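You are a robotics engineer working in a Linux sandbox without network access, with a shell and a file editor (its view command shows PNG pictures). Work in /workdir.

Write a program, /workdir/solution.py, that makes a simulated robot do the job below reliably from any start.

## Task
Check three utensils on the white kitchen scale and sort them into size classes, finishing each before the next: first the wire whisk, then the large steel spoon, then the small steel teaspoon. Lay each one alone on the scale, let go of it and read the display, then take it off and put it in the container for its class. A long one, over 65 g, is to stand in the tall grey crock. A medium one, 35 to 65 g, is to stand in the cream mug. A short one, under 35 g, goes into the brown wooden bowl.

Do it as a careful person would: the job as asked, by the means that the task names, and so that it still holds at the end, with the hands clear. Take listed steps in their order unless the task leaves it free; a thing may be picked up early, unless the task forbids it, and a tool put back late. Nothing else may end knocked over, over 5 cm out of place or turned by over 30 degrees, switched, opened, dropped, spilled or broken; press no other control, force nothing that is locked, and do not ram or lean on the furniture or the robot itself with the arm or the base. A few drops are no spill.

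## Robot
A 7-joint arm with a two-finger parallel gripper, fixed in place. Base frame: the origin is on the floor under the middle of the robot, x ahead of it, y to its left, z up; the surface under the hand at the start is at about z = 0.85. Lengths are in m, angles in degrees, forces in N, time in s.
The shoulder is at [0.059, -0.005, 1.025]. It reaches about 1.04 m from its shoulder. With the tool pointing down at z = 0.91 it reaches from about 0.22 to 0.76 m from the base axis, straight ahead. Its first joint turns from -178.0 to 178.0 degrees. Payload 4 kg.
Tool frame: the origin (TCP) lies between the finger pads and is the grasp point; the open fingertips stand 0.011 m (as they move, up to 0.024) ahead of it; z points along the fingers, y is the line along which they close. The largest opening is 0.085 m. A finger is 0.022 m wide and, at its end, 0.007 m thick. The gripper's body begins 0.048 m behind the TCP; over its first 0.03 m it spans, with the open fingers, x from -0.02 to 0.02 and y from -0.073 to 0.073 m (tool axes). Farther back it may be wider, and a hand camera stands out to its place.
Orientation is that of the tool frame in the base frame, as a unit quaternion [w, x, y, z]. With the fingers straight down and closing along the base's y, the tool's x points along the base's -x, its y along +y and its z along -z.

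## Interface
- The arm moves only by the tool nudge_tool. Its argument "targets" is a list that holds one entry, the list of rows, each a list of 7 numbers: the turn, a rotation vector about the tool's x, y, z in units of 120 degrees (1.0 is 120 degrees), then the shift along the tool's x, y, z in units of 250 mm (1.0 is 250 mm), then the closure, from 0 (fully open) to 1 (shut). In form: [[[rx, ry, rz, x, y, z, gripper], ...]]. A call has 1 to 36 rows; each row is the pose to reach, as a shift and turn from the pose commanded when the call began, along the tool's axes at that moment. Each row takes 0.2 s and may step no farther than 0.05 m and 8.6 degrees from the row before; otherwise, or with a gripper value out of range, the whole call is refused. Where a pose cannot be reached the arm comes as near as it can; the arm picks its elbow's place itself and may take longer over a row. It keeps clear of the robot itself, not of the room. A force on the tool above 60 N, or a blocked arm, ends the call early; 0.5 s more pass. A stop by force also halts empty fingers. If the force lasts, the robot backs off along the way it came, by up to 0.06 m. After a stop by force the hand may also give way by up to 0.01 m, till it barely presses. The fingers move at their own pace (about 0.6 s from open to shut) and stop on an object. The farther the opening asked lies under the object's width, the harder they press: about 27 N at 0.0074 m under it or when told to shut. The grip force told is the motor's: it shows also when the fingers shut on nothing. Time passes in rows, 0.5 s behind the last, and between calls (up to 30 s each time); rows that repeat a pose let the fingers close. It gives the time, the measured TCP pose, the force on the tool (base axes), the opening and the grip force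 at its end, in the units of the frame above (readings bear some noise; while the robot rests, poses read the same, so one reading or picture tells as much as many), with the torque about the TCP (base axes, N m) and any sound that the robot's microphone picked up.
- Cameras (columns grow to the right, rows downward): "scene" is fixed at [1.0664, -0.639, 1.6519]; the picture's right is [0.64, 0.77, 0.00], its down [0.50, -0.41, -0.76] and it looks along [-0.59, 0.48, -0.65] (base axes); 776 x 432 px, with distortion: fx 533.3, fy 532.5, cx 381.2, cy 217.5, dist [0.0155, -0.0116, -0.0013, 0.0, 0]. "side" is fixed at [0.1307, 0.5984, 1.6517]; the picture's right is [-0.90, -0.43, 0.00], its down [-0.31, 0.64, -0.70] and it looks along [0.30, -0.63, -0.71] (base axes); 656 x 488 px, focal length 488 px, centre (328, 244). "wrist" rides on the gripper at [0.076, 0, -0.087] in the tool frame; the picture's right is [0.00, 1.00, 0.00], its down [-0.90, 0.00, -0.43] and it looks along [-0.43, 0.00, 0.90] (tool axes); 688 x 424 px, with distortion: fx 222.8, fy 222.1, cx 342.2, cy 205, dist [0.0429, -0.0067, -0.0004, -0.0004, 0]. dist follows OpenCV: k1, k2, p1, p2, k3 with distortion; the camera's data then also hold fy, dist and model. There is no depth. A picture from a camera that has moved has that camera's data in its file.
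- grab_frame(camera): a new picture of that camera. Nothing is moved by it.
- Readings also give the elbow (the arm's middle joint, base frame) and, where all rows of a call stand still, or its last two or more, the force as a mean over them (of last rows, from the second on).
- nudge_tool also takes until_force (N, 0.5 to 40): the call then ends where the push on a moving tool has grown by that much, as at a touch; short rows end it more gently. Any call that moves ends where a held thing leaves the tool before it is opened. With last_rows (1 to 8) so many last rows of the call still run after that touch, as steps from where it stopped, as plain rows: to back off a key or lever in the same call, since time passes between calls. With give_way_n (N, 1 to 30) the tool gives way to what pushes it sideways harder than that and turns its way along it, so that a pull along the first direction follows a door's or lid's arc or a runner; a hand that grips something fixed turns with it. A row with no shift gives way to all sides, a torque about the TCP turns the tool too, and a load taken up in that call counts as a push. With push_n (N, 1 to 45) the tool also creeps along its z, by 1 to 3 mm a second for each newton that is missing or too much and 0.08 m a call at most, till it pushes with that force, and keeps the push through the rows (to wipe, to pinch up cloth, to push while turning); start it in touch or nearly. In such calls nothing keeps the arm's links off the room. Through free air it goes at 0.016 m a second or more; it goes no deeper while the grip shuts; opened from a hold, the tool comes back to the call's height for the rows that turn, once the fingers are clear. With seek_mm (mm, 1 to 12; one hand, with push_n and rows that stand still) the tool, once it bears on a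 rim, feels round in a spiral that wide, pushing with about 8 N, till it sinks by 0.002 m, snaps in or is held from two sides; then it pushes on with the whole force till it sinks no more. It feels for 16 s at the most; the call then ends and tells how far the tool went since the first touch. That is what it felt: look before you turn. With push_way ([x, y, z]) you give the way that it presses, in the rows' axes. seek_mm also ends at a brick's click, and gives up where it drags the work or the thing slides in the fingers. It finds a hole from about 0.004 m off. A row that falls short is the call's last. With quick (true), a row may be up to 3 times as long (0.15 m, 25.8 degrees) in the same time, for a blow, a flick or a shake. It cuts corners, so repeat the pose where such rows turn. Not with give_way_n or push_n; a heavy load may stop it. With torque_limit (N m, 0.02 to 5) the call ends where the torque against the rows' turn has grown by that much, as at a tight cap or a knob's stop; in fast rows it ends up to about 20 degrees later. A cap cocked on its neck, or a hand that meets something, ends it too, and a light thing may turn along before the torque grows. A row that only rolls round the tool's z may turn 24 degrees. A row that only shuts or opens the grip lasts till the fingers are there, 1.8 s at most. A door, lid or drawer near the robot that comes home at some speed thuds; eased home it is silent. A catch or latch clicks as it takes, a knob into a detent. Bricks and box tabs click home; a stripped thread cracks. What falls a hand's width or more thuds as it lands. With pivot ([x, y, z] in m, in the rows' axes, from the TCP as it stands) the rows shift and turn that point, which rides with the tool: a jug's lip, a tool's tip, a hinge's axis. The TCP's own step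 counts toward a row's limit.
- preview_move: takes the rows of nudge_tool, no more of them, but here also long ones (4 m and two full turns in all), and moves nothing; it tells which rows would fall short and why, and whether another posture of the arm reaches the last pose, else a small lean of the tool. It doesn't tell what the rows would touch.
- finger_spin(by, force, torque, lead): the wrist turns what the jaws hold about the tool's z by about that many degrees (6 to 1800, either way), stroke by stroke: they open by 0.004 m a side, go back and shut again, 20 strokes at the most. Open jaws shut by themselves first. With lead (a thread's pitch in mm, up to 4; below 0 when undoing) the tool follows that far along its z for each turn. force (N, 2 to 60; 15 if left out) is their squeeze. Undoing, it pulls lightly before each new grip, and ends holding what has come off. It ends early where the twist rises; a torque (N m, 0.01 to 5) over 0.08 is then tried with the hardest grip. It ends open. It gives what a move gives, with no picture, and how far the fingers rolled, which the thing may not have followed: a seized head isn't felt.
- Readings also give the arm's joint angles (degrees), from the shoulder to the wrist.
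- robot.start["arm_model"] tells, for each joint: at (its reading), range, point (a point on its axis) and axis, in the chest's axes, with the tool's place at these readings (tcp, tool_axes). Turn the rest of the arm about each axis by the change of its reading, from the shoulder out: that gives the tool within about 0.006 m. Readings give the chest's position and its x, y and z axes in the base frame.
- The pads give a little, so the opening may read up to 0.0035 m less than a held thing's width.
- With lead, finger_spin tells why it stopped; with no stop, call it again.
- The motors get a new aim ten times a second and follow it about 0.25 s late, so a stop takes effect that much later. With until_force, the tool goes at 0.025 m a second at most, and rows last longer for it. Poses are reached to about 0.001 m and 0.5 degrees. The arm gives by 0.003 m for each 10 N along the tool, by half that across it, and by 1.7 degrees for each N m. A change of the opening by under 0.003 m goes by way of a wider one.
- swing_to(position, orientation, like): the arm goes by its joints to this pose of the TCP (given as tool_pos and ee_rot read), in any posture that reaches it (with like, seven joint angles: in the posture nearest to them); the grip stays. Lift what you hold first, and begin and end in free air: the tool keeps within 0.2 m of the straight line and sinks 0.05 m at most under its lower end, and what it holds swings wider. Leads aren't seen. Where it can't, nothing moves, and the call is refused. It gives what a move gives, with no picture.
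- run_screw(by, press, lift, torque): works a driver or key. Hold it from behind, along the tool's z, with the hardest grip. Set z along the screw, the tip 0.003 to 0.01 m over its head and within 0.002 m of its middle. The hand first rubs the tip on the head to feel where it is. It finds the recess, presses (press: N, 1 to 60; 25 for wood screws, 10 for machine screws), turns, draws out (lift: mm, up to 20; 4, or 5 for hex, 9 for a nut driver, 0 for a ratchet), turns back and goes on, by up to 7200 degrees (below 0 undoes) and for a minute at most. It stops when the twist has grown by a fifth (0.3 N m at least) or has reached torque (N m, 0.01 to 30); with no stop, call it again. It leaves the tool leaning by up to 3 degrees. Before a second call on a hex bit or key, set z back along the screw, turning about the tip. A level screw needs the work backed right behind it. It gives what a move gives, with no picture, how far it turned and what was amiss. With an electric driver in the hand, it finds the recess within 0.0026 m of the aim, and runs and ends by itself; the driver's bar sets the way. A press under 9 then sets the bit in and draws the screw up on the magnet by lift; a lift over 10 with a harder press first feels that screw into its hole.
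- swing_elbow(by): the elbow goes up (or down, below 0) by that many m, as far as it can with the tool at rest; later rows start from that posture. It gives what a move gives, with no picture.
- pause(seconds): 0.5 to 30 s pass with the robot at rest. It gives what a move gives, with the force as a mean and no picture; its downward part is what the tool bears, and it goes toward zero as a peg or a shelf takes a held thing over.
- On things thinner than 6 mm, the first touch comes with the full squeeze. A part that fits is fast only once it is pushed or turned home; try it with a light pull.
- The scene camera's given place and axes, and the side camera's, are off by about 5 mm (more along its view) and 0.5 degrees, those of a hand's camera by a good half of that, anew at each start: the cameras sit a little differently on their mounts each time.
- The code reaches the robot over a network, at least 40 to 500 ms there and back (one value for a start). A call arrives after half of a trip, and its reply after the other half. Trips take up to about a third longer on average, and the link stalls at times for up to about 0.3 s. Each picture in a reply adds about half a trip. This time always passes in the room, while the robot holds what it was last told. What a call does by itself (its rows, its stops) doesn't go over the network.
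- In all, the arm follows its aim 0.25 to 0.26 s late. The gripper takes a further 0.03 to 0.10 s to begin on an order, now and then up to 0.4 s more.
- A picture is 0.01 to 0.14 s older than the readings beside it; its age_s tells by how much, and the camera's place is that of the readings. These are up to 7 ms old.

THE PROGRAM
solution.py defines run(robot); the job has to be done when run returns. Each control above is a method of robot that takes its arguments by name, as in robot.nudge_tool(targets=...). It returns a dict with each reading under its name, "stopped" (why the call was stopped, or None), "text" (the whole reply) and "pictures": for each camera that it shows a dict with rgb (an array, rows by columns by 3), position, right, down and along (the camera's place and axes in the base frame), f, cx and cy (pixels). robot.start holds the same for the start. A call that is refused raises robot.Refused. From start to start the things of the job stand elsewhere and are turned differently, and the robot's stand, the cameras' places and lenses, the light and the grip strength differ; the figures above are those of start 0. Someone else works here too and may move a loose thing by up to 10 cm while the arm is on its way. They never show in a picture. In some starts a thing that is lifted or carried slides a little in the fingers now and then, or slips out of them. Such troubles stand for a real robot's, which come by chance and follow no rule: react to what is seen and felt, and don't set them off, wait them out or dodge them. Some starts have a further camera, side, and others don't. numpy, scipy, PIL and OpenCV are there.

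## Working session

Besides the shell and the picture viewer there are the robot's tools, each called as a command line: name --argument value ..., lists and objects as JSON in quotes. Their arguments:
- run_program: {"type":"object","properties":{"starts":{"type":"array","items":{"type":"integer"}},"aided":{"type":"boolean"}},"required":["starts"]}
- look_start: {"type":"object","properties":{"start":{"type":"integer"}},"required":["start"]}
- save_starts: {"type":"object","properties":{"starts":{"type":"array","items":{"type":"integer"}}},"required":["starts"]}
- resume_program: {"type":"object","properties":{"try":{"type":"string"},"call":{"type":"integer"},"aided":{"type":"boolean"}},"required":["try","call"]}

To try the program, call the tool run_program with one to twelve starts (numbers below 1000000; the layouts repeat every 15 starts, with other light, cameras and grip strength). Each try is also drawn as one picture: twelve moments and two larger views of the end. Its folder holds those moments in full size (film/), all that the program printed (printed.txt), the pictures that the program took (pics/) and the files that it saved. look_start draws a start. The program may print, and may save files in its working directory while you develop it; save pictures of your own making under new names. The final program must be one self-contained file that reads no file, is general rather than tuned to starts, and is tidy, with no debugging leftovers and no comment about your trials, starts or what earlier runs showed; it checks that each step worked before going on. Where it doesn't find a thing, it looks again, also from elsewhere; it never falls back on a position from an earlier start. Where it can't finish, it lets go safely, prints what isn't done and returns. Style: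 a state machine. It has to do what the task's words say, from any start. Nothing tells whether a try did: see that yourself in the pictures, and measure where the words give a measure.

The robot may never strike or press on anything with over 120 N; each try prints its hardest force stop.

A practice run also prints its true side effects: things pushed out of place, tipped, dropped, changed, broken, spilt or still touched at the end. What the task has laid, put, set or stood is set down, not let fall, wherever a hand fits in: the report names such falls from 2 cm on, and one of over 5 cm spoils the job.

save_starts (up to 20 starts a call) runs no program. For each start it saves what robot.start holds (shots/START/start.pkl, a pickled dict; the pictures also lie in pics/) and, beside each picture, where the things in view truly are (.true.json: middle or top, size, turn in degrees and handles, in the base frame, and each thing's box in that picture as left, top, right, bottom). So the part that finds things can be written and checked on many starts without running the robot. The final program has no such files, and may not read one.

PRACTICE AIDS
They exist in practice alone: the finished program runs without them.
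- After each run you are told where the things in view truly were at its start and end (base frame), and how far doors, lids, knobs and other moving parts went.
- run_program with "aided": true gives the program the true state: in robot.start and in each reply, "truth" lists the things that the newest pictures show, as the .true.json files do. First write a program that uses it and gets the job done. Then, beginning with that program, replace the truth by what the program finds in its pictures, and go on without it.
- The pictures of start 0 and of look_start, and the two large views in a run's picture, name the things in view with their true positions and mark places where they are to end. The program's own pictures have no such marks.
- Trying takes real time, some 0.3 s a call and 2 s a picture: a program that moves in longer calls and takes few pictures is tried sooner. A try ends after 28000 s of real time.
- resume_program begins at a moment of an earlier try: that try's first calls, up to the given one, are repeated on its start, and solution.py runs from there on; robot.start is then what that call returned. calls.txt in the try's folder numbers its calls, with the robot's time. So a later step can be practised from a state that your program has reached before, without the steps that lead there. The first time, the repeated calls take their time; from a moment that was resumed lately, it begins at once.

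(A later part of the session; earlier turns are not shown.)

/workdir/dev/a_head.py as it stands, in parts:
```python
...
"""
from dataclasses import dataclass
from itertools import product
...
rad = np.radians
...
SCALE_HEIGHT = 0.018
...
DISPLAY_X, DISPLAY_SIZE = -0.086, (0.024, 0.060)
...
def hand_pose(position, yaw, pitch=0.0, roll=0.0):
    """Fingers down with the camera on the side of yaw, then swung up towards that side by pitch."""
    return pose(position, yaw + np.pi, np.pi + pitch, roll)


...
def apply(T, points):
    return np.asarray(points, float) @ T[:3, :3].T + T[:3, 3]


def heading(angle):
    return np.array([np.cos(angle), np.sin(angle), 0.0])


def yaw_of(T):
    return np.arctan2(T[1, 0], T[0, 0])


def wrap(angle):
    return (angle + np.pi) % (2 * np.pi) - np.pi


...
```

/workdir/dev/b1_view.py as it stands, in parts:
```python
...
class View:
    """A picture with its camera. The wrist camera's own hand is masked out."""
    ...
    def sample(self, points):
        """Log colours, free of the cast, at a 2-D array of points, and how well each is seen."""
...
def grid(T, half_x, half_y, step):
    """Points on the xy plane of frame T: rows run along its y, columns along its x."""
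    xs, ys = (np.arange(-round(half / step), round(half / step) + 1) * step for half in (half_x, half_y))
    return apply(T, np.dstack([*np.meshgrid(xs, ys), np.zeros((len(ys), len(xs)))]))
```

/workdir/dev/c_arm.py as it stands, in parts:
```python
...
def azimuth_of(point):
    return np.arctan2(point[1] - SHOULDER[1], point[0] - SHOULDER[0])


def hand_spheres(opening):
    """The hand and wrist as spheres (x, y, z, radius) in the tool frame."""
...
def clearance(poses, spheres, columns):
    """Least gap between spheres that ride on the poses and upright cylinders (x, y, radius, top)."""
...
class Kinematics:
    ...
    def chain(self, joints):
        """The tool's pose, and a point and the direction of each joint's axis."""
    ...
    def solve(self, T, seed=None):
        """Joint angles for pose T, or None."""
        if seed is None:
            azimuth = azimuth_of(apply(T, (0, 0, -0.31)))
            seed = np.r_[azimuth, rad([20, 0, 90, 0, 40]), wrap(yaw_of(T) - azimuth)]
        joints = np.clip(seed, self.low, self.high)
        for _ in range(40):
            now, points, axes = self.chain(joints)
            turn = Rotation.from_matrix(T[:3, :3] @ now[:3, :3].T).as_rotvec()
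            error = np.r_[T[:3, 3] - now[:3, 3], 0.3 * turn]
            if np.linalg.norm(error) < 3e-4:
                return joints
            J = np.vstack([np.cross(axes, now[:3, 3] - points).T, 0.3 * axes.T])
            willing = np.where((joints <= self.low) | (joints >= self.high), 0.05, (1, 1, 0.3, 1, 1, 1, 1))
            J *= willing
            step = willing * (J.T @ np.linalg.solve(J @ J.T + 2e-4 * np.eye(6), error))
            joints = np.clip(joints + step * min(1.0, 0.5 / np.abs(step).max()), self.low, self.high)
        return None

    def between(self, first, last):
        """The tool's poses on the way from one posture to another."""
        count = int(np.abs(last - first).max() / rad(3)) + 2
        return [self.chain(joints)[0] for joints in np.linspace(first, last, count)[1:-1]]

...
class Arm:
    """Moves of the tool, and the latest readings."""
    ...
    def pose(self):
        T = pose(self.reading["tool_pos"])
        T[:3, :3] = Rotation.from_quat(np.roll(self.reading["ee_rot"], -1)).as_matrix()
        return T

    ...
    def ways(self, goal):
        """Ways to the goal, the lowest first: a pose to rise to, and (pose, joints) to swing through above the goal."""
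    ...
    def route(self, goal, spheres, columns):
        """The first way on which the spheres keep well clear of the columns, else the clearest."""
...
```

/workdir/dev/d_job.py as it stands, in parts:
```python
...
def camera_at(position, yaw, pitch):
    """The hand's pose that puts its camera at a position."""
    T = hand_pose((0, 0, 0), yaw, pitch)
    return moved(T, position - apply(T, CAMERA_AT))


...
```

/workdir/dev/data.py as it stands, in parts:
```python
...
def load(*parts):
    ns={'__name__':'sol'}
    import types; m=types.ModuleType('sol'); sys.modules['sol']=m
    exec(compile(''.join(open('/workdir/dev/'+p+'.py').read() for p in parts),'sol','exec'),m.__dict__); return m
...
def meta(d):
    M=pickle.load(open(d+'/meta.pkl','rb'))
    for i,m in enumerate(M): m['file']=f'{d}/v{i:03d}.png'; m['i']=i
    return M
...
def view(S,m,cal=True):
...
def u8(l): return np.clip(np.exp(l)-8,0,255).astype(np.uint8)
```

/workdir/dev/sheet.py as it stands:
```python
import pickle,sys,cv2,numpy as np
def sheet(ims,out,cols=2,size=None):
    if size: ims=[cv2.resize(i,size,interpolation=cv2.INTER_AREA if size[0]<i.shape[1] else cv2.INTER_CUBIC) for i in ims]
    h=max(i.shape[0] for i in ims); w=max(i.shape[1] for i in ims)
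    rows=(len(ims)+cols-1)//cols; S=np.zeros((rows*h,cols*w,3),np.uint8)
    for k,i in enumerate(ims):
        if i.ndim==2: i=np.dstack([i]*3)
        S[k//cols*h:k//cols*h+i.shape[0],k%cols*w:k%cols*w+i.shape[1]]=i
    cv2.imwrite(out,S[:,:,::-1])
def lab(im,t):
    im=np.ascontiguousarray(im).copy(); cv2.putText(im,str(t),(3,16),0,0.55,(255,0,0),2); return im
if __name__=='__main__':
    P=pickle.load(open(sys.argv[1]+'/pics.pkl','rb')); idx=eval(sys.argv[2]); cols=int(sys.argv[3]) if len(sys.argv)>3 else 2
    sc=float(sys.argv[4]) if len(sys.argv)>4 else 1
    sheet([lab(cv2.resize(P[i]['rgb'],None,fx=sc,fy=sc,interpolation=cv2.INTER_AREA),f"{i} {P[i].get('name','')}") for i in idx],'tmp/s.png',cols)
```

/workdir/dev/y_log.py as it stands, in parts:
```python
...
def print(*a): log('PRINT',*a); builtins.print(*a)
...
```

```bash
cd /workdir; export OMP_NUM_THREADS=1 OPENBLAS_NUM_THREADS=1; ls shots | tr '\n' ' '; python - <<'E'
import sys; sys.path.insert(0,'dev')
from data import *
S=load('a_head','b1_view','b2_find','c_arm'); np.set_printoptions(precision=3,suppress=True,linewidth=200)
P=pickle.load(open('runs/011_start23/pics.pkl','rb')); ims=[]
for p in P:
    v=S.View(p); X=p['scale']
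    F=X@S.pose((S.DISPLAY_X,0,S.SCALE_HEIGHT),-np.pi/2,0,np.pi)
    c,w=v.sample(S.grid(F,0.046,0.026,0.0004)); ims.append(u8(c))
sheet(ims+[cv2.resize(P[0]['rgb'],(231,131))],'tmp/s.png',6)
st=pickle.load(open('shots/0/start.pkl','rb'))
class R: start=st
arm=S.Arm(R); sc=S.pose((0.45,-0.148,0.85),0)
T=sc@S.hand_pose((0.0,0,S.SCALE_HEIGHT+S.FINGERTIP+0.05),np.pi,0)
print(np.degrees(arm.joints), arm.model.solve(T), np.degrees(arm.model.high))
for w in arm.ways(T): print(w[0][0][2,3],[np.degrees(j).round() for _,j in w[1]])
E
```

```text
0 1 10 11 12 13 14 15 16 17 18 19 2 3 4 5 6 7 8 9 [  -6.7    1.3   17.1   76.8   -0.4  102.  -156.3] [-0.367  0.365 -0.     1.763  0.     1.014 -2.775] [ 82. 123. 172. 142. 172. 114. 172.]
1.2009 [array([ -21.,   21.,   -0.,  101.,    0.,   58., -159.])]
1.2009 [array([ -13.,    8.,    9.,   93.,    0.,   79., -158.]), array([ -21.,   21.,   -0.,  101.,    0.,   58., -159.])]
1.2009 [array([ -11.,   -6.,    8.,  107.,    2.,   78., -161.]), array([ -21.,   21.,   -0.,  101.,    0.,   58., -159.])]
1.2009 [array([ -21.,   18.,   -0.,   97.,    0.,   65., -159.])]
1.2009 [array([ -14.,    8.,    9.,   90.,    0.,   82., -158.]), array([ -21.,   18.,   -0.,   97.,    0.,   65., -159.])]
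1.2009 [array([ -11.,   -6.,    8.,  104.,    2.,   82., -161.]), array([ -21.,   18.,   -0.,   97.,    0.,   65., -159.])]
1.2009 [array([ -21.,   16.,   -0.,   92.,    0.,   72., -159.])]
1.2009 [array([ -14.,    7.,    9.,   87.,    0.,   86., -158.]), array([ -21.,   16.,   -0.,   92.,    0.,   72., -159.])]
1.2009 [array([ -11.,   -6.,    8.,  100.,    2.,   86., -161.]), array([ -21.,   16.,   -0.,   92.,    0.,   72., -159.])]
1.2009 [array([ -21.,   15.,   -0.,   86.,   -0.,   79., -159.])]
1.2009 [array([ -14.,    7.,    9.,   83.,   -0.,   90., -158.]), array([ -21.,   15.,   -0.,   86.,   -0.,   79., -159.])]
1.2009 [array([ -11.,   -7.,    8.,   97.,    2.,   90., -161.]), array([ -21.,   15.,   -0.,   86.,   -0.,   79., -159.])]
1.2009 [array([ -21.,   14.,    0.,   80.,   -0.,   86., -159.])]
1.2009 [array([ -14.,    7.,    9.,   79.,   -0.,   93., -158.]), array([ -21.,   14.,    0.,   80.,   -0.,   86., -159.])]
1.2009 [array([ -11.,   -7.,    8.,   93.,    2.,   93., -160.]), array([ -21.,   14.,    0.,   80.,   -0.,   86., -159.])]
1.2009 [array([ -21.,   14.,    0.,   72.,   -0.,   93., -159.])]
1.2009 [array([ -14.,    8.,    9.,   75.,   -0.,   97., -157.]), array([ -21.,   14.,    0.,   72.,   -0.,   93., -159.])]
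1.2009 [array([ -11.,   -6.,    8.,   89.,    2.,   97., -160.]), array([ -21.,   14.,    0.,   72.,   -0.,   93., -159.])]
1.2009 [array([ -21.,   15.,    0.,   64.,   -0.,  101., -159.])]
1.2009 [array([ -14.,    8.,    9.,   71.,   -0.,  101., -157.]), array([ -21.,   15.,    0.,   64.,   -0.,  101., -159.])]
1.2009 [array([ -11.,   -6.,    8.,   85.,    2.,  101., -160.]), array([ -21.,   15.,    0.,   64.,   -0.,  101., -159.])]
1.2220000000000002 [array([ -21.,   17.,    0.,   54.,   -0.,  109., -159.])]
1.2220000000000002 [array([ -14.,    9.,    9.,   64.,   -0.,  107., -157.]), array([ -21.,   17.,    0.,   54.,   -0.,  109., -159.])]
1.2220000000000002 [array([ -11.,   -5.,    8.,   79.,    2.,  106., -160.]), array([ -21.,   17.,    0.,   54.,   -0.,  109., -159.])]
```

View /workdir/tmp/s.png

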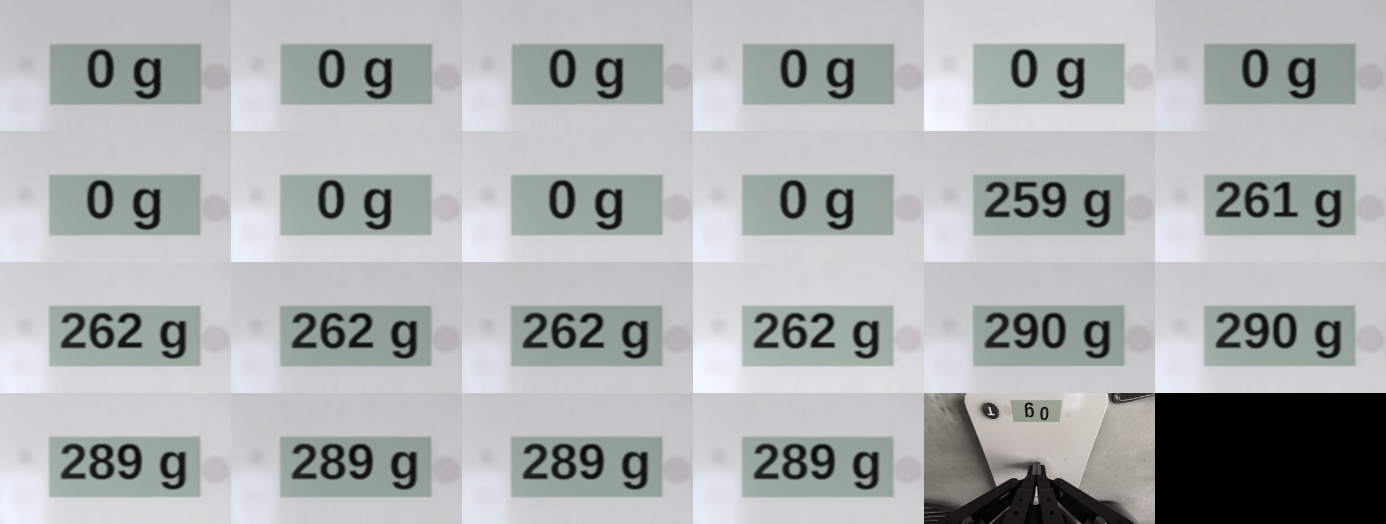

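```bash
cd /workdir; export OMP_NUM_THREADS=1 OPENBLAS_NUM_THREADS=1; python - <<'E'
import sys; sys.path.insert(0,'dev')
from data import *
S=load('a_head','b1_view','b2_find','c_arm'); np.set_printoptions(precision=3,suppress=True,linewidth=200)
st=pickle.load(open('shots/15/start.pkl','rb'))
class R: start=st
arm=S.Arm(R); sc=S.pose((0.45,-0.148,0.85),0)
T=sc@S.hand_pose((0.0,0,S.SCALE_HEIGHT+S.FINGERTIP+0.05),np.pi,0)
print(st['tool_pos'],st['ee_rot'],np.degrees(arm.joints), arm.model.solve(T), np.degrees(arm.model.high))
cols=S.ROBOT_COLUMNS+[(0,0,3,0.85),(0.802, 0.189,.08,1.01),(0.784, -0.17,.08,.95),(0.549, 0.177,.08,.92)]
sp=S.hand_spheres(0)
print([S.clearance([X],sp,cols) for X in (arm.pose,T)])
for w in list(arm.ways(T))[:5]: print(w[0][0][2,3],[np.degrees(j).round() for _,j in w[1]])
print(arm.route(T,sp,cols))
E
```

```text
[0.376, -0.0129, 1.2311] [0.001, 0.001, 1.0, 0.0] [109.6 -23.7  73.   71.6  24.8 113.5 152.4] [-0.366  0.366 -0.     1.762  0.     1.014 -2.776] [ 82. 123. 172. 142. 172. 114. 172.]
[np.float64(0.21881591303656392), np.float64(0.06799999999999996)]Traceback (most recent call last):
  File "<stdin>", line 13, in <module>
  File "sol", line 681, in route
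sol.Trouble: there is no clear way for the arm
```

```bash
cd /workdir; export OMP_NUM_THREADS=1 OPENBLAS_NUM_THREADS=1
python - <<'E'
s=open('dev/c_arm.py').read()
old=s[s.index("        if seed is None:\n            azimuth"):s.index("    def between")]
new='''        if seed is None:
            azimuth = azimuth_of(apply(T, (0, 0, -0.31)))
            seed = np.clip(np.r_[azimuth, rad([20, 0, 90, 0, 40]), wrap(yaw_of(T) - azimuth)], self.low, self.high)
        joints, low, high = seed, np.minimum(self.low, seed), np.maximum(self.high, seed)
        for _ in range(40):
            now, points, axes = self.chain(joints)
            turn = Rotation.from_matrix(T[:3, :3] @ now[:3, :3].T).as_rotvec()
            error = np.r_[T[:3, 3] - now[:3, 3], 0.3 * turn]
            if np.linalg.norm(error) < 3e-4:
                return joints
            J = np.vstack([np.cross(axes, now[:3, 3] - points).T, 0.3 * axes.T])
            willing = np.where((joints <= low) | (joints >= high), 0.05, (1, 1, 0.3, 1, 1, 1, 1))
            J *= willing
            step = willing * (J.T @ np.linalg.solve(J @ J.T + 2e-4 * np.eye(6), error))
            joints = np.clip(joints + step * min(1.0, 0.5 / np.abs(step).max()), low, high)
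        return None

'''
s=s.replace(old,new)
open('dev/c_arm.py','w').write(s)
E
cat > tmp/rt.py <<'E'
import sys; sys.path.insert(0,'dev')
from data import *
S=load('a_head','b1_view','b2_find','c_arm','d_job'); np.set_printoptions(precision=3,suppress=True,linewidth=200)
for n in sorted(map(int,__import__('os').listdir('shots'))):
    st=pickle.load(open(f'shots/{n}/start.pkl','rb'))
    class R: start=st
    arm=S.Arm(R); h,reach,dirs=S.SURVEYS[0]; az,pi=np.radians(dirs[0])
    T=S.camera_at(np.r_[S.SHOULDER,h]+reach*S.heading(az),az,pi)
    try:
        rise,stops=arm.route(T,S.hand_spheres(0.085),S.ROBOT_COLUMNS+[S.COUNTER]); j=arm.joints; P=[]
        for X,f in stops: P+=arm.model.between(j,f); j=f
        P=np.array(P)[:,:3,3]
        print(n,np.array(st['tool_pos']),np.degrees(arm.joints).round(),'rise %.3f'%(rise-arm.pose)[2,3],[np.degrees(j).round() for _,j in stops],P.min(0),P.max(0))
    except S.Trouble as e: print(n,np.degrees(arm.joints).round(),e)
E
python tmp/rt.py
```

```text
0 [ 0.355 -0.124  1.201] [  -7.    1.   17.   77.   -0.  102. -156.] rise 0.000 [array([-38.,   7.,   0.,  61.,  -0., 100.,   0.])] [ 0.356 -0.246  1.202] [ 0.379 -0.126  1.258]
1 [0.397 0.231 1.201] [ 28.  15. -10.  61.   2. 104. 144.] rise 0.000 [array([ -6.,  -1.,  -5.,  73.,   0., 101.,  73.]), array([-38.,   7.,   0.,  61.,  -0., 100.,   0.])] [ 0.382 -0.239  1.203] [0.414 0.22  1.258]
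2 [0.056 0.371 1.201] [ 89.   9.  -1.  68.   0. 103.  90.] rise 0.000 [array([ 20., -21.,   0.,  89.,  -1., 107.,  51.]), array([-38.,   7.,   0.,  61.,  -0., 100.,   0.])] [ 0.074 -0.225  1.205] [0.382 0.363 1.261]
3 [ 0.373 -0.049  1.201] [-126.  -25.  -73.   75.  -26.  110. -135.] rise 0.000 [array([-72.,  -5., -39.,  78.,  -7.,  91., -75.]), array([-38.,   7.,   0.,  61.,  -0., 100.,   0.])] [ 0.355 -0.246  1.206] [ 0.377 -0.051  1.259]
4 [0.327 0.186 1.27 ] [ 34.   6.  -1.  59.   0. 116. 145.] rise 0.000 [array([ -7.,  -3.,  -0.,  70.,  -1., 108.,  78.]), array([-38.,   7.,   0.,  61.,  -0., 100.,   0.])] [ 0.331 -0.239  1.259] [0.386 0.177 1.27 ]
5 [0.408 0.211 1.201] [ 21.  15. -15.  61.   4. 104. 146.] rise 0.000 [array([-10.,   0.,  -7.,  72.,   0., 101.,  74.]), array([-38.,   7.,   0.,  61.,  -0., 100.,   0.])] [ 0.382 -0.239  1.203] [0.421 0.201 1.258]
6 [0.331 0.179 1.241] [ 33.   4.  -0.  66.   0. 110. 147.] rise 0.000 [array([ -7.,  -4.,   0.,  73.,  -1., 105.,  78.]), array([-38.,   7.,   0.,  61.,  -0., 100.,   0.])] [ 0.335 -0.24   1.242] [0.386 0.17  1.259]
7 [ 0.35  -0.137  1.201] [   1.    1.   27.   77.   -0.  102. -154.] rise 0.000 [array([-38.,   7.,   0.,  61.,  -0., 100.,   0.])] [ 0.352 -0.246  1.202] [ 0.378 -0.138  1.258]
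8 [ 0.294 -0.234  1.201] [ -19.    3.   29.   76.   -1.  102. -133.] rise 0.000 [array([-38.,   7.,   0.,  61.,  -0., 100.,   0.])] [ 0.296 -0.248  1.202] [ 0.376 -0.234  1.258]
9 [ 0.367 -0.277  1.201] [ -39.   15.    5.   60.   -1.  105. -137.] rise 0.000 [array([-38.,   7.,   0.,  61.,  -0., 100.,   0.])] [ 0.367 -0.276  1.202] [ 0.378 -0.249  1.258]
10 [0.088 0.365 1.201] [ 90.   8.   5.  69.  -1. 103.  95.] rise 0.000 [array([ 23., -20.,   3.,  88.,   1., 106.,  51.]), array([-38.,   7.,   0.,  61.,  -0., 100.,   0.])] [ 0.105 -0.227  1.205] [0.383 0.356 1.26 ]
11 [0.344 0.153 1.261] [ 23.   5.  -6.  61.   1. 114. 151.] rise 0.000 [array([-13.,  -2.,  -3.,  69.,  -1., 107.,  81.]), array([-38.,   7.,   0.,  61.,  -0., 100.,   0.])] [ 0.347 -0.24   1.259] [0.386 0.145 1.262]
12 [0.401 0.226 1.201] [ 26.  15. -11.  61.   3. 104. 144.] rise 0.000 [array([ -8.,  -0.,  -6.,  73.,   0., 101.,  73.]), array([-38.,   7.,   0.,  61.,  -0., 100.,   0.])] [ 0.382 -0.239  1.203] [0.416 0.215 1.258]
13 [0.371 0.064 1.201] [119. -22.  74.  78.  22. 107. 141.] rise 0.000 [array([ 35., -10.,  38.,  81.,  11.,  93.,  75.]), array([-38.,   7.,   0.,  61.,  -0., 100.,   0.])] [ 0.371 -0.24   1.204] [0.386 0.058 1.259]
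14 [0.43  0.161 1.201] [  0.  16. -35.  61.  10. 105. 148.] rise 0.000 [array([-23.,   3., -17.,  70.,   2., 102.,  77.]), array([-38.,   7.,   0.,  61.,  -0., 100.,   0.])] [ 0.381 -0.241  1.203] [0.436 0.152 1.258]
15 [ 0.376 -0.013  1.231] [110. -24.  73.  72.  25. 114. 152.] rise 0.000 [array([26., -7., 38., 77.,  9., 94., 85.]), array([-38.,   7.,   0.,  61.,  -0., 100.,   0.])] [ 0.365 -0.243  1.234] [ 0.384 -0.017  1.261]
16 [0.093 0.364 1.201] [ 89.   8.   5.  69.  -1. 103.  96.] rise 0.000 [array([ 23., -20.,   3.,  88.,   1., 106.,  51.]), array([-38.,   7.,   0.,  61.,  -0., 100.,   0.])] [ 0.11  -0.227  1.205] [0.383 0.354 1.26 ]
17 [0.145 0.347 1.201] [ 77.   7.   1.  71.  -0. 102. 104.] rise 0.000 [array([ 15., -17.,   1.,  86.,  -0., 104.,  58.]), array([-38.,   7.,   0.,  61.,  -0., 100.,   0.])] [ 0.161 -0.228  1.203] [0.383 0.335 1.259]
18 [ 0.373 -0.053  1.201] [-126.  -25.  -73.   75.  -26.  110. -134.] rise 0.000 [array([-73.,  -5., -39.,  78.,  -7.,  91., -75.]), array([-38.,   7.,   0.,  61.,  -0., 100.,   0.])] [ 0.354 -0.246  1.207] [ 0.377 -0.056  1.259]
19 [ 0.374 -0.043  1.201] [104. -28.  69.  78.  28. 110. 153.] rise 0.000 [array([22., -7., 37., 80.,  8., 91., 86.]), array([-38.,   7.,   0.,  61.,  -0., 100.,   0.])] [ 0.358 -0.244  1.205] [ 0.383 -0.047  1.259]
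```

```bash
cd /workdir; export OMP_NUM_THREADS=1 OPENBLAS_NUM_THREADS=1; cat > tmp/gl.py <<'E'
import sys; sys.path.insert(0,'dev')
from data import *
from scipy import ndimage
S=load('a_head','b1_view','b2_find')
R=pickle.load(open('tmp/lcd.pkl','rb'))
MM={}
for r in R:
    M=MM.setdefault(r['d'],meta(r['d'])); m=M[r['i']]
    r['g']=0 if m['tag'].startswith('check') else dict(whisk=75,tablespoon=46,teaspoon=24)[m['utensil']]
P=pickle.load(open('runs/011_start23/pics.pkl','rb'))
for p,g in zip(P,[0]*10+[259,261]+[262]*4+[290]*2+[289]*4):
    v=S.View(p); F=p['scale']@S.pose((S.DISPLAY_X-0.0035,-0.004,S.SCALE_HEIGHT),-np.pi/2,0,np.pi)
    R.append(dict(c=v.sample(S.grid(F,0.036,0.016,0.0004))[0],g=g,d='x',i=0))
pickle.dump(R,open('tmp/lcd2.pkl','wb'))
ims=[]
for g in (0,75,46,24,259,261,290,289):
    A=[r['c'] for r in R if r['g']==g and (g>0 or r['d']!='x')]
    a=u8(np.median(A,axis=0)); a=cv2.resize(a,None,fx=4,fy=4,interpolation=cv2.INTER_CUBIC)
    a[::20,::2]=(255,0,0); a[::2,::20]=(255,0,0); a[162,:]=(0,0,255); a[:,362]=(0,0,255)
    ims.append(a)
sheet(ims,'tmp/s.png',2)
E
python tmp/gl.py
```

```text
(no output)
```

View /workdir/tmp/s.png

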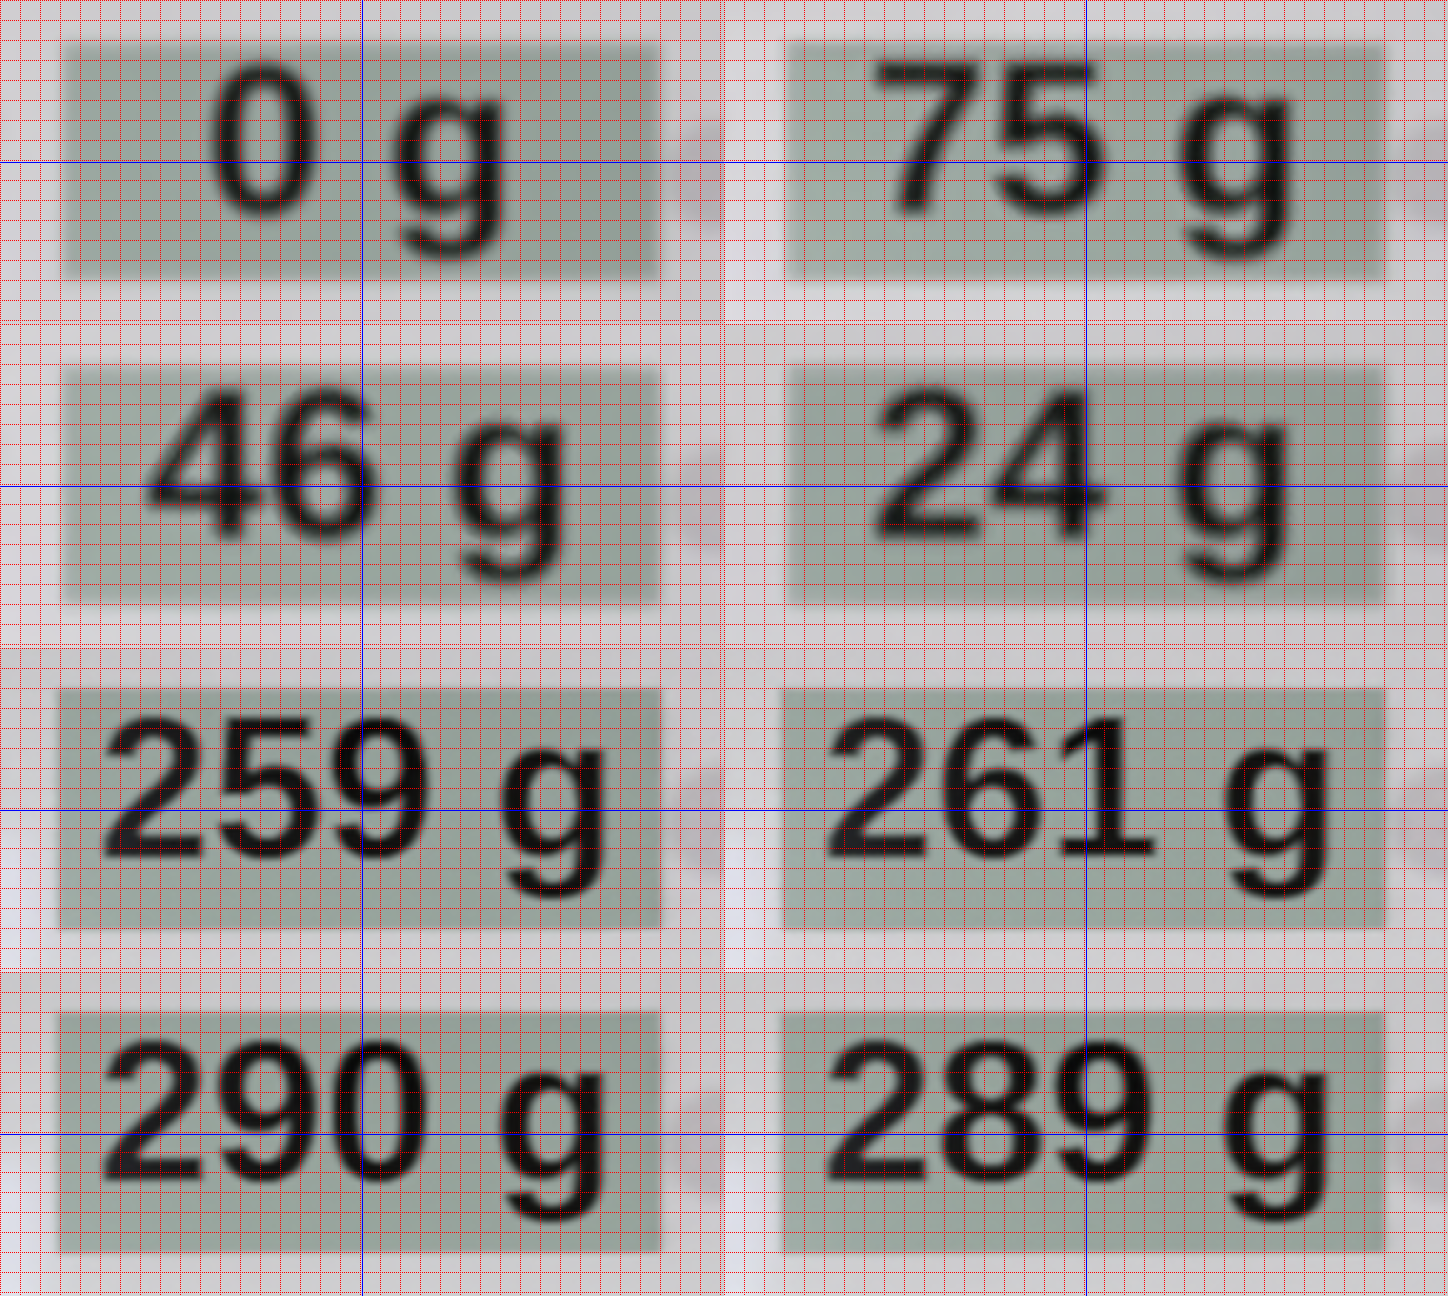

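```bash
cd /workdir; export OMP_NUM_THREADS=1 OPENBLAS_NUM_THREADS=1; cat > dev/b3_read.py <<'E'
# ---------------------------------------------------------------- reading the display

CELL = 0.0005               # of the picture in which the display is read
# The strokes of the display's signs as x,y in cells from the top left of a digit's field.
STROKES = {
    "0": "12,2 7,4 4,10 4,20 7,26 12,28 17,26 20,20 20,10 17,4 12,2",
    "1": "5,7 13,2 13,28 5,28 21,28",
    "2": "4,7 7,3 12,2 17,4 20,9 17,15 7,23 4,28 20,28",
    "3": "4,7 7,3 12,2 17,4 19,9 16,14 11,15 16,15 20,19 20,24 16,28 8,28 4,23",
    "4": "17,28 17,2 15,2 3,22 21,22",
    "5": "19,2 6,2 5,14 12,12 18,14 20,20 18,26 12,28 7,27 4,24",
    "6": "18,5 13,2 8,4 4,12 4,20 8,27 13,28 18,26 20,20 18,14 13,12 5,17",
    "7": "4,2 20,2 15,11 11,20 9,28",
    "8": "12,15 6,12 5,7 8,3 16,3 19,7 18,12 12,15 6,17 4,22 7,27 12,28 17,27 20,22 18,17 12,15",
    "9": "6,25 11,28 16,26 20,18 20,10 16,3 11,2 6,4 4,10 6,16 11,18 19,13",
    "g": "6,35 12,38 18,37 21,32 21,9 20,14 13,9 7,11 5,19 7,27 13,28 20,23",
}
DIGIT_WIDTH, SPACE_WIDTH, UNIT_WIDTH, DIGIT_TOP = 24.4, 12.2, 26.8, -20


@cache
def ink_for(grams):
    """How the display shows a weight. Three digits are written a little smaller."""
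    digits = str(grams)
    size = 0.92 if len(digits) > 2 else 1.0
    lefts = np.r_[DIGIT_WIDTH * np.arange(len(digits)), DIGIT_WIDTH * len(digits) + SPACE_WIDTH]
    lefts -= (lefts[-1] + UNIT_WIDTH) / 2
    ink = np.zeros((47, 113), np.uint8)
    for sign, left in zip(digits + "g", lefts):
        stroke = np.array([point.split(",") for point in STROKES[sign].split()], float)
        stroke = (stroke + (left, DIGIT_TOP)) * size + (56, 23)
        cv2.polylines(ink, [np.rint(16 * stroke).astype(np.int32)], False, 255, 4, cv2.LINE_AA, 4)
    return cv2.GaussianBlur(ink.astype(np.float32), (0, 0), 1.5)


def read_display(view, scale):
    """The grams that the scale shows, or None if no number stands out."""
    frame = scale @ pose((DISPLAY_X, 0, SCALE_HEIGHT), -np.pi / 2, roll=np.pi)
    colours, seen = view.sample(grid(frame, 0.031, 0.0145, CELL))
    grey = np.exp(colours.mean(axis=2))
    ink = 1 - grey / cv2.morphologyEx(grey, cv2.MORPH_CLOSE, np.ones((15, 15)))
    misfits = np.array([1 - cv2.matchTemplate(ink, ink_for(grams), cv2.TM_CCOEFF_NORMED).max() for grams in range(1000)])
    best, second = np.argsort(misfits)[:2]
    read_display.fit = misfits[best], misfits[second], best, second
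    return int(best) if seen.all() and misfits[best] < min(0.2, 0.85 * misfits[second]) else None


E
sed -i 's/^from dataclasses import dataclass/from dataclasses import dataclass\nfrom functools import cache/' dev/a_head.py
cat > tmp/oc.py <<'E'
import sys,time; sys.path.insert(0,'dev')
from data import *
S=load('a_head','b1_view','b2_find','b3_read'); np.set_printoptions(precision=3,suppress=True,linewidth=200)
R=pickle.load(open('tmp/lcd2.pkl','rb')); MM={}; out={}
t0=time.time()
for r in R[:186]:
    M=MM.setdefault(r['d'],meta(r['d'])); g=S.read_display(view(S,M[r['i']]),r['X']); out.setdefault(r['g'],[]).append((g==r['g'],*S.read_display.fit))
P=pickle.load(open('runs/011_start23/pics.pkl','rb'))
for p,r in zip(P[10:],R[196:]):
    g=S.read_display(S.View(p),p['scale']@S.pose((-0.0035,-0.004,0))); out.setdefault(r['g'],[]).append((g==r['g'],*S.read_display.fit))
for g,a in out.items():
    a=np.array(a); print(g,len(a),a[:,0].sum(),'misfit',np.percentile(a[:,1],[50,100]),'ratio',np.percentile(a[:,1]/a[:,2],[50,100]),set(a[:,4]))
print((time.time()-t0)/200)
sheet([S.ink_for(g).astype(np.uint8) for g in (0,75,46,24,13,38,259,261,290,289,33,99)],'tmp/s.png',4,(339,141))
E
python tmp/oc.py; python --version
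```

```text
0 94 94.0 misfit [0.047 0.06 ] ratio [0.538 0.616] {np.float64(8.0), np.float64(9.0), np.float64(6.0)}
75 32 32.0 misfit [0.045 0.067] ratio [0.566 0.693] {np.float64(76.0)}
46 30 29.0 misfit [0.057 0.085] ratio [0.772 0.895] {np.float64(48.0)}
24 30 30.0 misfit [0.051 0.076] ratio [0.479 0.62 ] {np.float64(34.0)}
259 1 1.0 misfit [0.08 0.08] ratio [0.787 0.787] {np.float64(258.0)}
261 1 1.0 misfit [0.08 0.08] ratio [0.825 0.825] {np.float64(281.0)}
262 4 4.0 misfit [0.08  0.081] ratio [0.828 0.829] {np.float64(282.0)}
290 2 2.0 misfit [0.08 0.08] ratio [0.79  0.791] {np.float64(280.0)}
289 4 4.0 misfit [0.088 0.089] ratio [0.841 0.843] {np.float64(239.0)}
2.5843382012844085
Python 3.13.15
```

View /workdir/tmp/s.png

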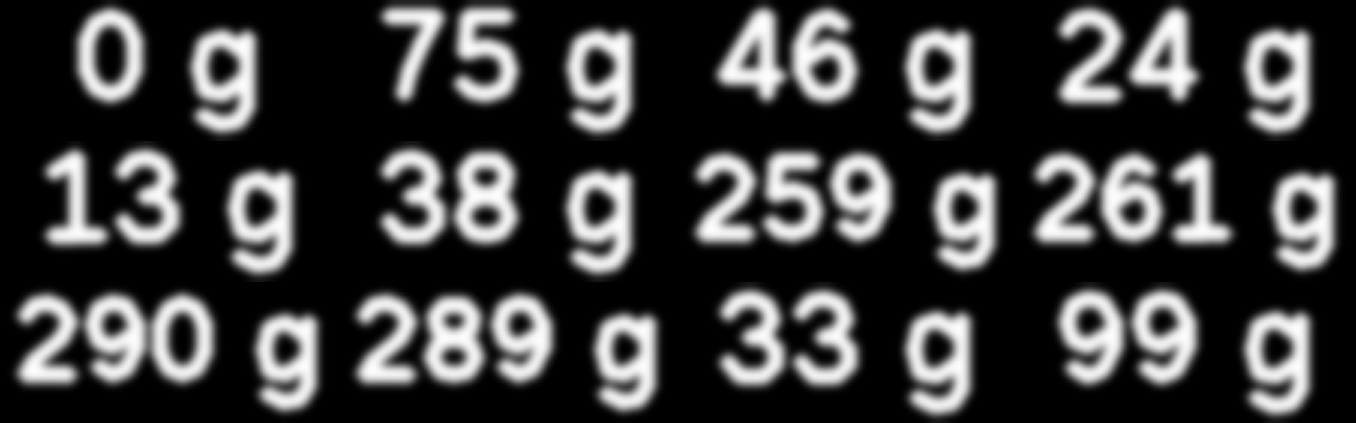

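```bash
cd /workdir; export OMP_NUM_THREADS=1 OPENBLAS_NUM_THREADS=1; cat > tmp/oc2.py <<'E'
import sys,time; sys.path.insert(0,'dev')
from data import *
S=load('a_head','b1_view','b2_find','b3_read'); np.set_printoptions(precision=3,suppress=True,linewidth=200)
R=pickle.load(open('tmp/lcd2.pkl','rb')); MM={}; I={}
def ink(v,X):
    frame = X @ S.pose((S.DISPLAY_X, 0, S.SCALE_HEIGHT), -np.pi / 2, roll=np.pi)
    colours, seen = v.sample(S.grid(frame, 0.031, 0.0145, S.CELL)); grey = np.exp(colours.mean(axis=2))
    return 1 - grey / cv2.morphologyEx(grey, cv2.MORPH_CLOSE, np.ones((15, 15)))
for r in R[:186:3]:
    M=MM.setdefault(r['d'],meta(r['d'])); I.setdefault(r['g'],[]).append(ink(view(S,M[r['i']]),r['X']))
P=pickle.load(open('runs/011_start23/pics.pkl','rb'))
for p,r in zip(P[10:],R[196:]): I.setdefault(r['g'],[]).append(cv2.GaussianBlur(ink(S.View(p),p['scale']@S.pose((-0.0035,-0.004,0))),(0,0),1.2))
A={g:np.mean(a,axis=0).astype(np.float32) for g,a in I.items()}
ST={k:np.array([p.split(',') for p in v.split()],int) for k,v in S.STROKES.items()}
def render(g,th,bl):
    d=str(g); size=0.92 if len(d)>2 else 1.; L=np.r_[24.4*np.arange(len(d)),24.4*len(d)+12.2]; L-=(L[-1]+26.8)/2
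    im=np.zeros((47,113),np.uint8)
    for s,l in zip(d+'g',L): cv2.polylines(im,[np.rint(16*((ST[s]+(l,-20))*size+(56,23))).astype(np.int32)],False,255,th,cv2.LINE_AA,4)
    return cv2.GaussianBlur(im.astype(np.float32),(0,0),bl)
def mis(gs,th,bl): return sum(1-cv2.matchTemplate(A[g],render(g,th,bl),cv2.TM_CCOEFF_NORMED).max() for g in gs)
for th in (2,3,4):
    print(th,[round(float(mis(A,th,bl))/len(A),4) for bl in (1,1.5,2,2.5)])
th,bl=int(sys.argv[1]),float(sys.argv[2]); O={k:v.copy() for k,v in ST.items()}
for it in range(2):
  for k in ST:
    gs=[g for g in A if k in str(g)+'g'][:4]
    if not gs: continue
    b=mis(gs,th,bl)
    for i in range(len(ST[k])):
        for ax in (0,1):
            for dl in (-1,1):
                ST[k][i,ax]+=dl; c=mis(gs,th,bl) if abs(ST[k][i,ax]-O[k][i,ax])<=1 else 9
                if c<b-3e-4*len(gs)**.5: b=c
                else: ST[k][i,ax]-=dl
print({g:round(float(mis([g],th,bl)),3) for g in A})
for k,v in ST.items(): print(f'    "{k}": "'+' '.join('%d,%d'%tuple(p) for p in v)+'",')
sheet([render(g,th,bl).astype(np.uint8) for g in (0,75,46,24,13,38,259,261,290,289,33,99)],'tmp/s.png',4,(339,141))
E
python tmp/oc2.py 3 1.8
```

```text
2 [0.0597, 0.0374, 0.0411, 0.0662]
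3 [0.0367, 0.0398, 0.0577, 0.0878]
4 [0.0363, 0.0394, 0.0574, 0.0877]
{0: 0.03, 75: 0.036, 46: 0.037, 24: 0.036, 259: 0.041, 261: 0.04, 262: 0.038, 290: 0.037, 289: 0.041}
    "0": "12,2 7,4 5,10 5,20 6,26 12,29 17,27 19,20 20,10 17,4 12,2",
    "1": "5,6 14,2 13,28 5,28 21,28",
    "2": "4,7 8,3 12,2 18,4 20,9 16,15 6,23 4,28 21,28",
    "3": "4,7 7,3 12,2 17,4 19,9 16,14 11,15 16,15 20,19 20,24 16,28 8,28 4,23",
    "4": "17,29 17,2 15,3 2,22 22,22",
    "5": "19,2 6,2 5,14 12,12 19,14 21,20 18,26 12,28 7,27 4,24",
    "6": "19,5 13,2 7,4 4,12 4,20 7,27 13,29 19,26 20,20 18,15 13,13 5,17",
    "7": "4,2 20,2 15,11 11,20 9,28",
    "8": "12,15 6,12 4,7 8,2 17,3 20,7 18,12 12,15 6,17 4,22 6,27 12,29 18,27 21,22 18,17 12,14",
    "9": "5,25 11,29 17,27 20,18 20,9 17,3 11,2 6,4 4,10 6,16 11,18 20,13",
    "g": "5,35 11,37 17,37 20,33 21,9 20,13 12,9 6,10 4,20 6,27 13,28 21,23",
```

```bash
cd /workdir; export OMP_NUM_THREADS=1 OPENBLAS_NUM_THREADS=1
python - <<'E'
s=open('dev/b3_read.py').read()
s=s[:s.index('@cache')]+'''def ink_for(grams):
    """How the display shows a weight. Three digits are written a little smaller."""
    digits = str(grams)
    size = 0.92 if len(digits) > 2 else 1.0
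    lefts = np.r_[DIGIT_WIDTH * np.arange(len(digits)), DIGIT_WIDTH * len(digits) + SPACE_WIDTH]
    lefts -= (lefts[-1] + UNIT_WIDTH) / 2
    ink = np.zeros(TEXT_SHAPE, np.uint8)
    for sign, left in zip(digits + "g", lefts):
        stroke = np.array([point.split(",") for point in STROKES[sign].split()], float)
        stroke = (stroke + (left, DIGIT_TOP)) * size + np.array(TEXT_SHAPE[::-1]) // 2
        cv2.polylines(ink, [np.rint(16 * stroke).astype(np.int32)], False, 255, TH, cv2.LINE_AA, 4)
    return cv2.GaussianBlur(ink.astype(np.float32), (0, 0), BL)


def standardised(pictures):
    """Pictures of the text as rows with a mean of zero and a length of one."""
    rows = np.reshape(pictures, (-1, np.prod(TEXT_SHAPE)))
    rows = rows - rows.mean(axis=1, keepdims=True)
    return rows / (np.linalg.norm(rows, axis=1, keepdims=True) + 1e-6)


@cache
def all_readings():
    return standardised([ink_for(grams) for grams in range(1000)])


def read_display(view, scale):
    """The grams that the scale shows, or None if no number stands out."""
    frame = scale @ pose((DISPLAY_X, 0, SCALE_HEIGHT), -np.pi / 2, roll=np.pi)
    colours, seen = view.sample(grid(frame, 0.031, 0.0145, CELL))
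    grey = np.exp(colours.mean(axis=2))
    ink = 1 - grey / cv2.morphologyEx(grey, cv2.MORPH_CLOSE, np.ones((15, 15)))
    windows = standardised(np.lib.stride_tricks.sliding_window_view(ink, TEXT_SHAPE))
    misfits = 1 - (windows @ all_readings().T).max(axis=0)
    best, second = np.argsort(misfits)[:2]
    read_display.fit = misfits[best], misfits[second], best, second
    return int(best) if seen.all() and misfits[best] < min(0.2, 0.92 * misfits[second]) else None


'''
s=s.replace('DIGIT_WIDTH, SPACE','TEXT_SHAPE = (47, 113)\nTH,BL=2,1.6\nDIGIT_WIDTH, SPACE',1)
open('dev/b3_read.py','w').write(s)
s=open('tmp/oc.py').read().replace("R=pickle","for kv in sys.argv[1:]: exec('S.'+kv)\nR=pickle",1)
open('tmp/oc.py','w').write(s)
E
python tmp/oc.py; python tmp/oc.py TH=4 BL=1.0;  python tmp/oc.py TH=2 BL=1.9
```

```text
0 94 94.0 misfit [0.045 0.059] ratio [0.516 0.614] {np.float64(9.0), np.float64(6.0)}
75 32 32.0 misfit [0.044 0.068] ratio [0.536 0.682] {np.float64(76.0)}
46 30 30.0 misfit [0.053 0.085] ratio [0.713 0.879] {np.float64(48.0)}
24 30 30.0 misfit [0.047 0.073] ratio [0.433 0.595] {np.float64(34.0)}
259 1 1.0 misfit [0.055 0.055] ratio [0.659 0.659] {np.float64(250.0)}
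261 1 1.0 misfit [0.056 0.056] ratio [0.709 0.709] {np.float64(281.0)}
262 4 4.0 misfit [0.056 0.056] ratio [0.71  0.713] {np.float64(282.0)}
290 2 2.0 misfit [0.056 0.056] ratio [0.665 0.665] {np.float64(200.0)}
289 4 4.0 misfit [0.067 0.068] ratio [0.797 0.799] {np.float64(239.0)}
0.1328897976875305
0 94 94.0 misfit [0.046 0.059] ratio [0.53  0.629] {np.float64(8.0), np.float64(9.0), np.float64(6.0)}
75 32 32.0 misfit [0.043 0.06 ] ratio [0.544 0.657] {np.float64(76.0)}
46 30 30.0 misfit [0.054 0.075] ratio [0.753 0.872] {np.float64(48.0)}
24 30 30.0 misfit [0.05  0.067] ratio [0.453 0.562] {np.float64(34.0)}
259 1 1.0 misfit [0.06 0.06] ratio [0.72 0.72] {np.float64(258.0)}
261 1 1.0 misfit [0.061 0.061] ratio [0.757 0.757] {np.float64(281.0)}
262 4 4.0 misfit [0.061 0.062] ratio [0.761 0.763] {np.float64(282.0)}
290 2 2.0 misfit [0.06 0.06] ratio [0.707 0.707] {np.float64(280.0)}
289 4 4.0 misfit [0.069 0.069] ratio [0.786 0.788] {np.float64(239.0)}
0.12481978416442871
0 94 94.0 misfit [0.045 0.06 ] ratio [0.514 0.597] {np.float64(9.0), np.float64(6.0)}
75 32 32.0 misfit [0.044 0.07 ] ratio [0.547 0.69 ] {np.float64(76.0)}
46 30 30.0 misfit [0.054 0.09 ] ratio [0.734 0.887] {np.float64(48.0)}
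24 30 30.0 misfit [0.047 0.078] ratio [0.454 0.628] {np.float64(34.0)}
259 1 1.0 misfit [0.073 0.073] ratio [0.74 0.74] {np.float64(250.0)}
261 1 1.0 misfit [0.073 0.073] ratio [0.78 0.78] {np.float64(281.0)}
262 4 4.0 misfit [0.073 0.074] ratio [0.78  0.781] {np.float64(282.0)}
290 2 2.0 misfit [0.073 0.073] ratio [0.745 0.745] {np.float64(200.0)}
289 4 4.0 misfit [0.085 0.086] ratio [0.842 0.843] {np.float64(239.0)}
0.10672681450843811
```

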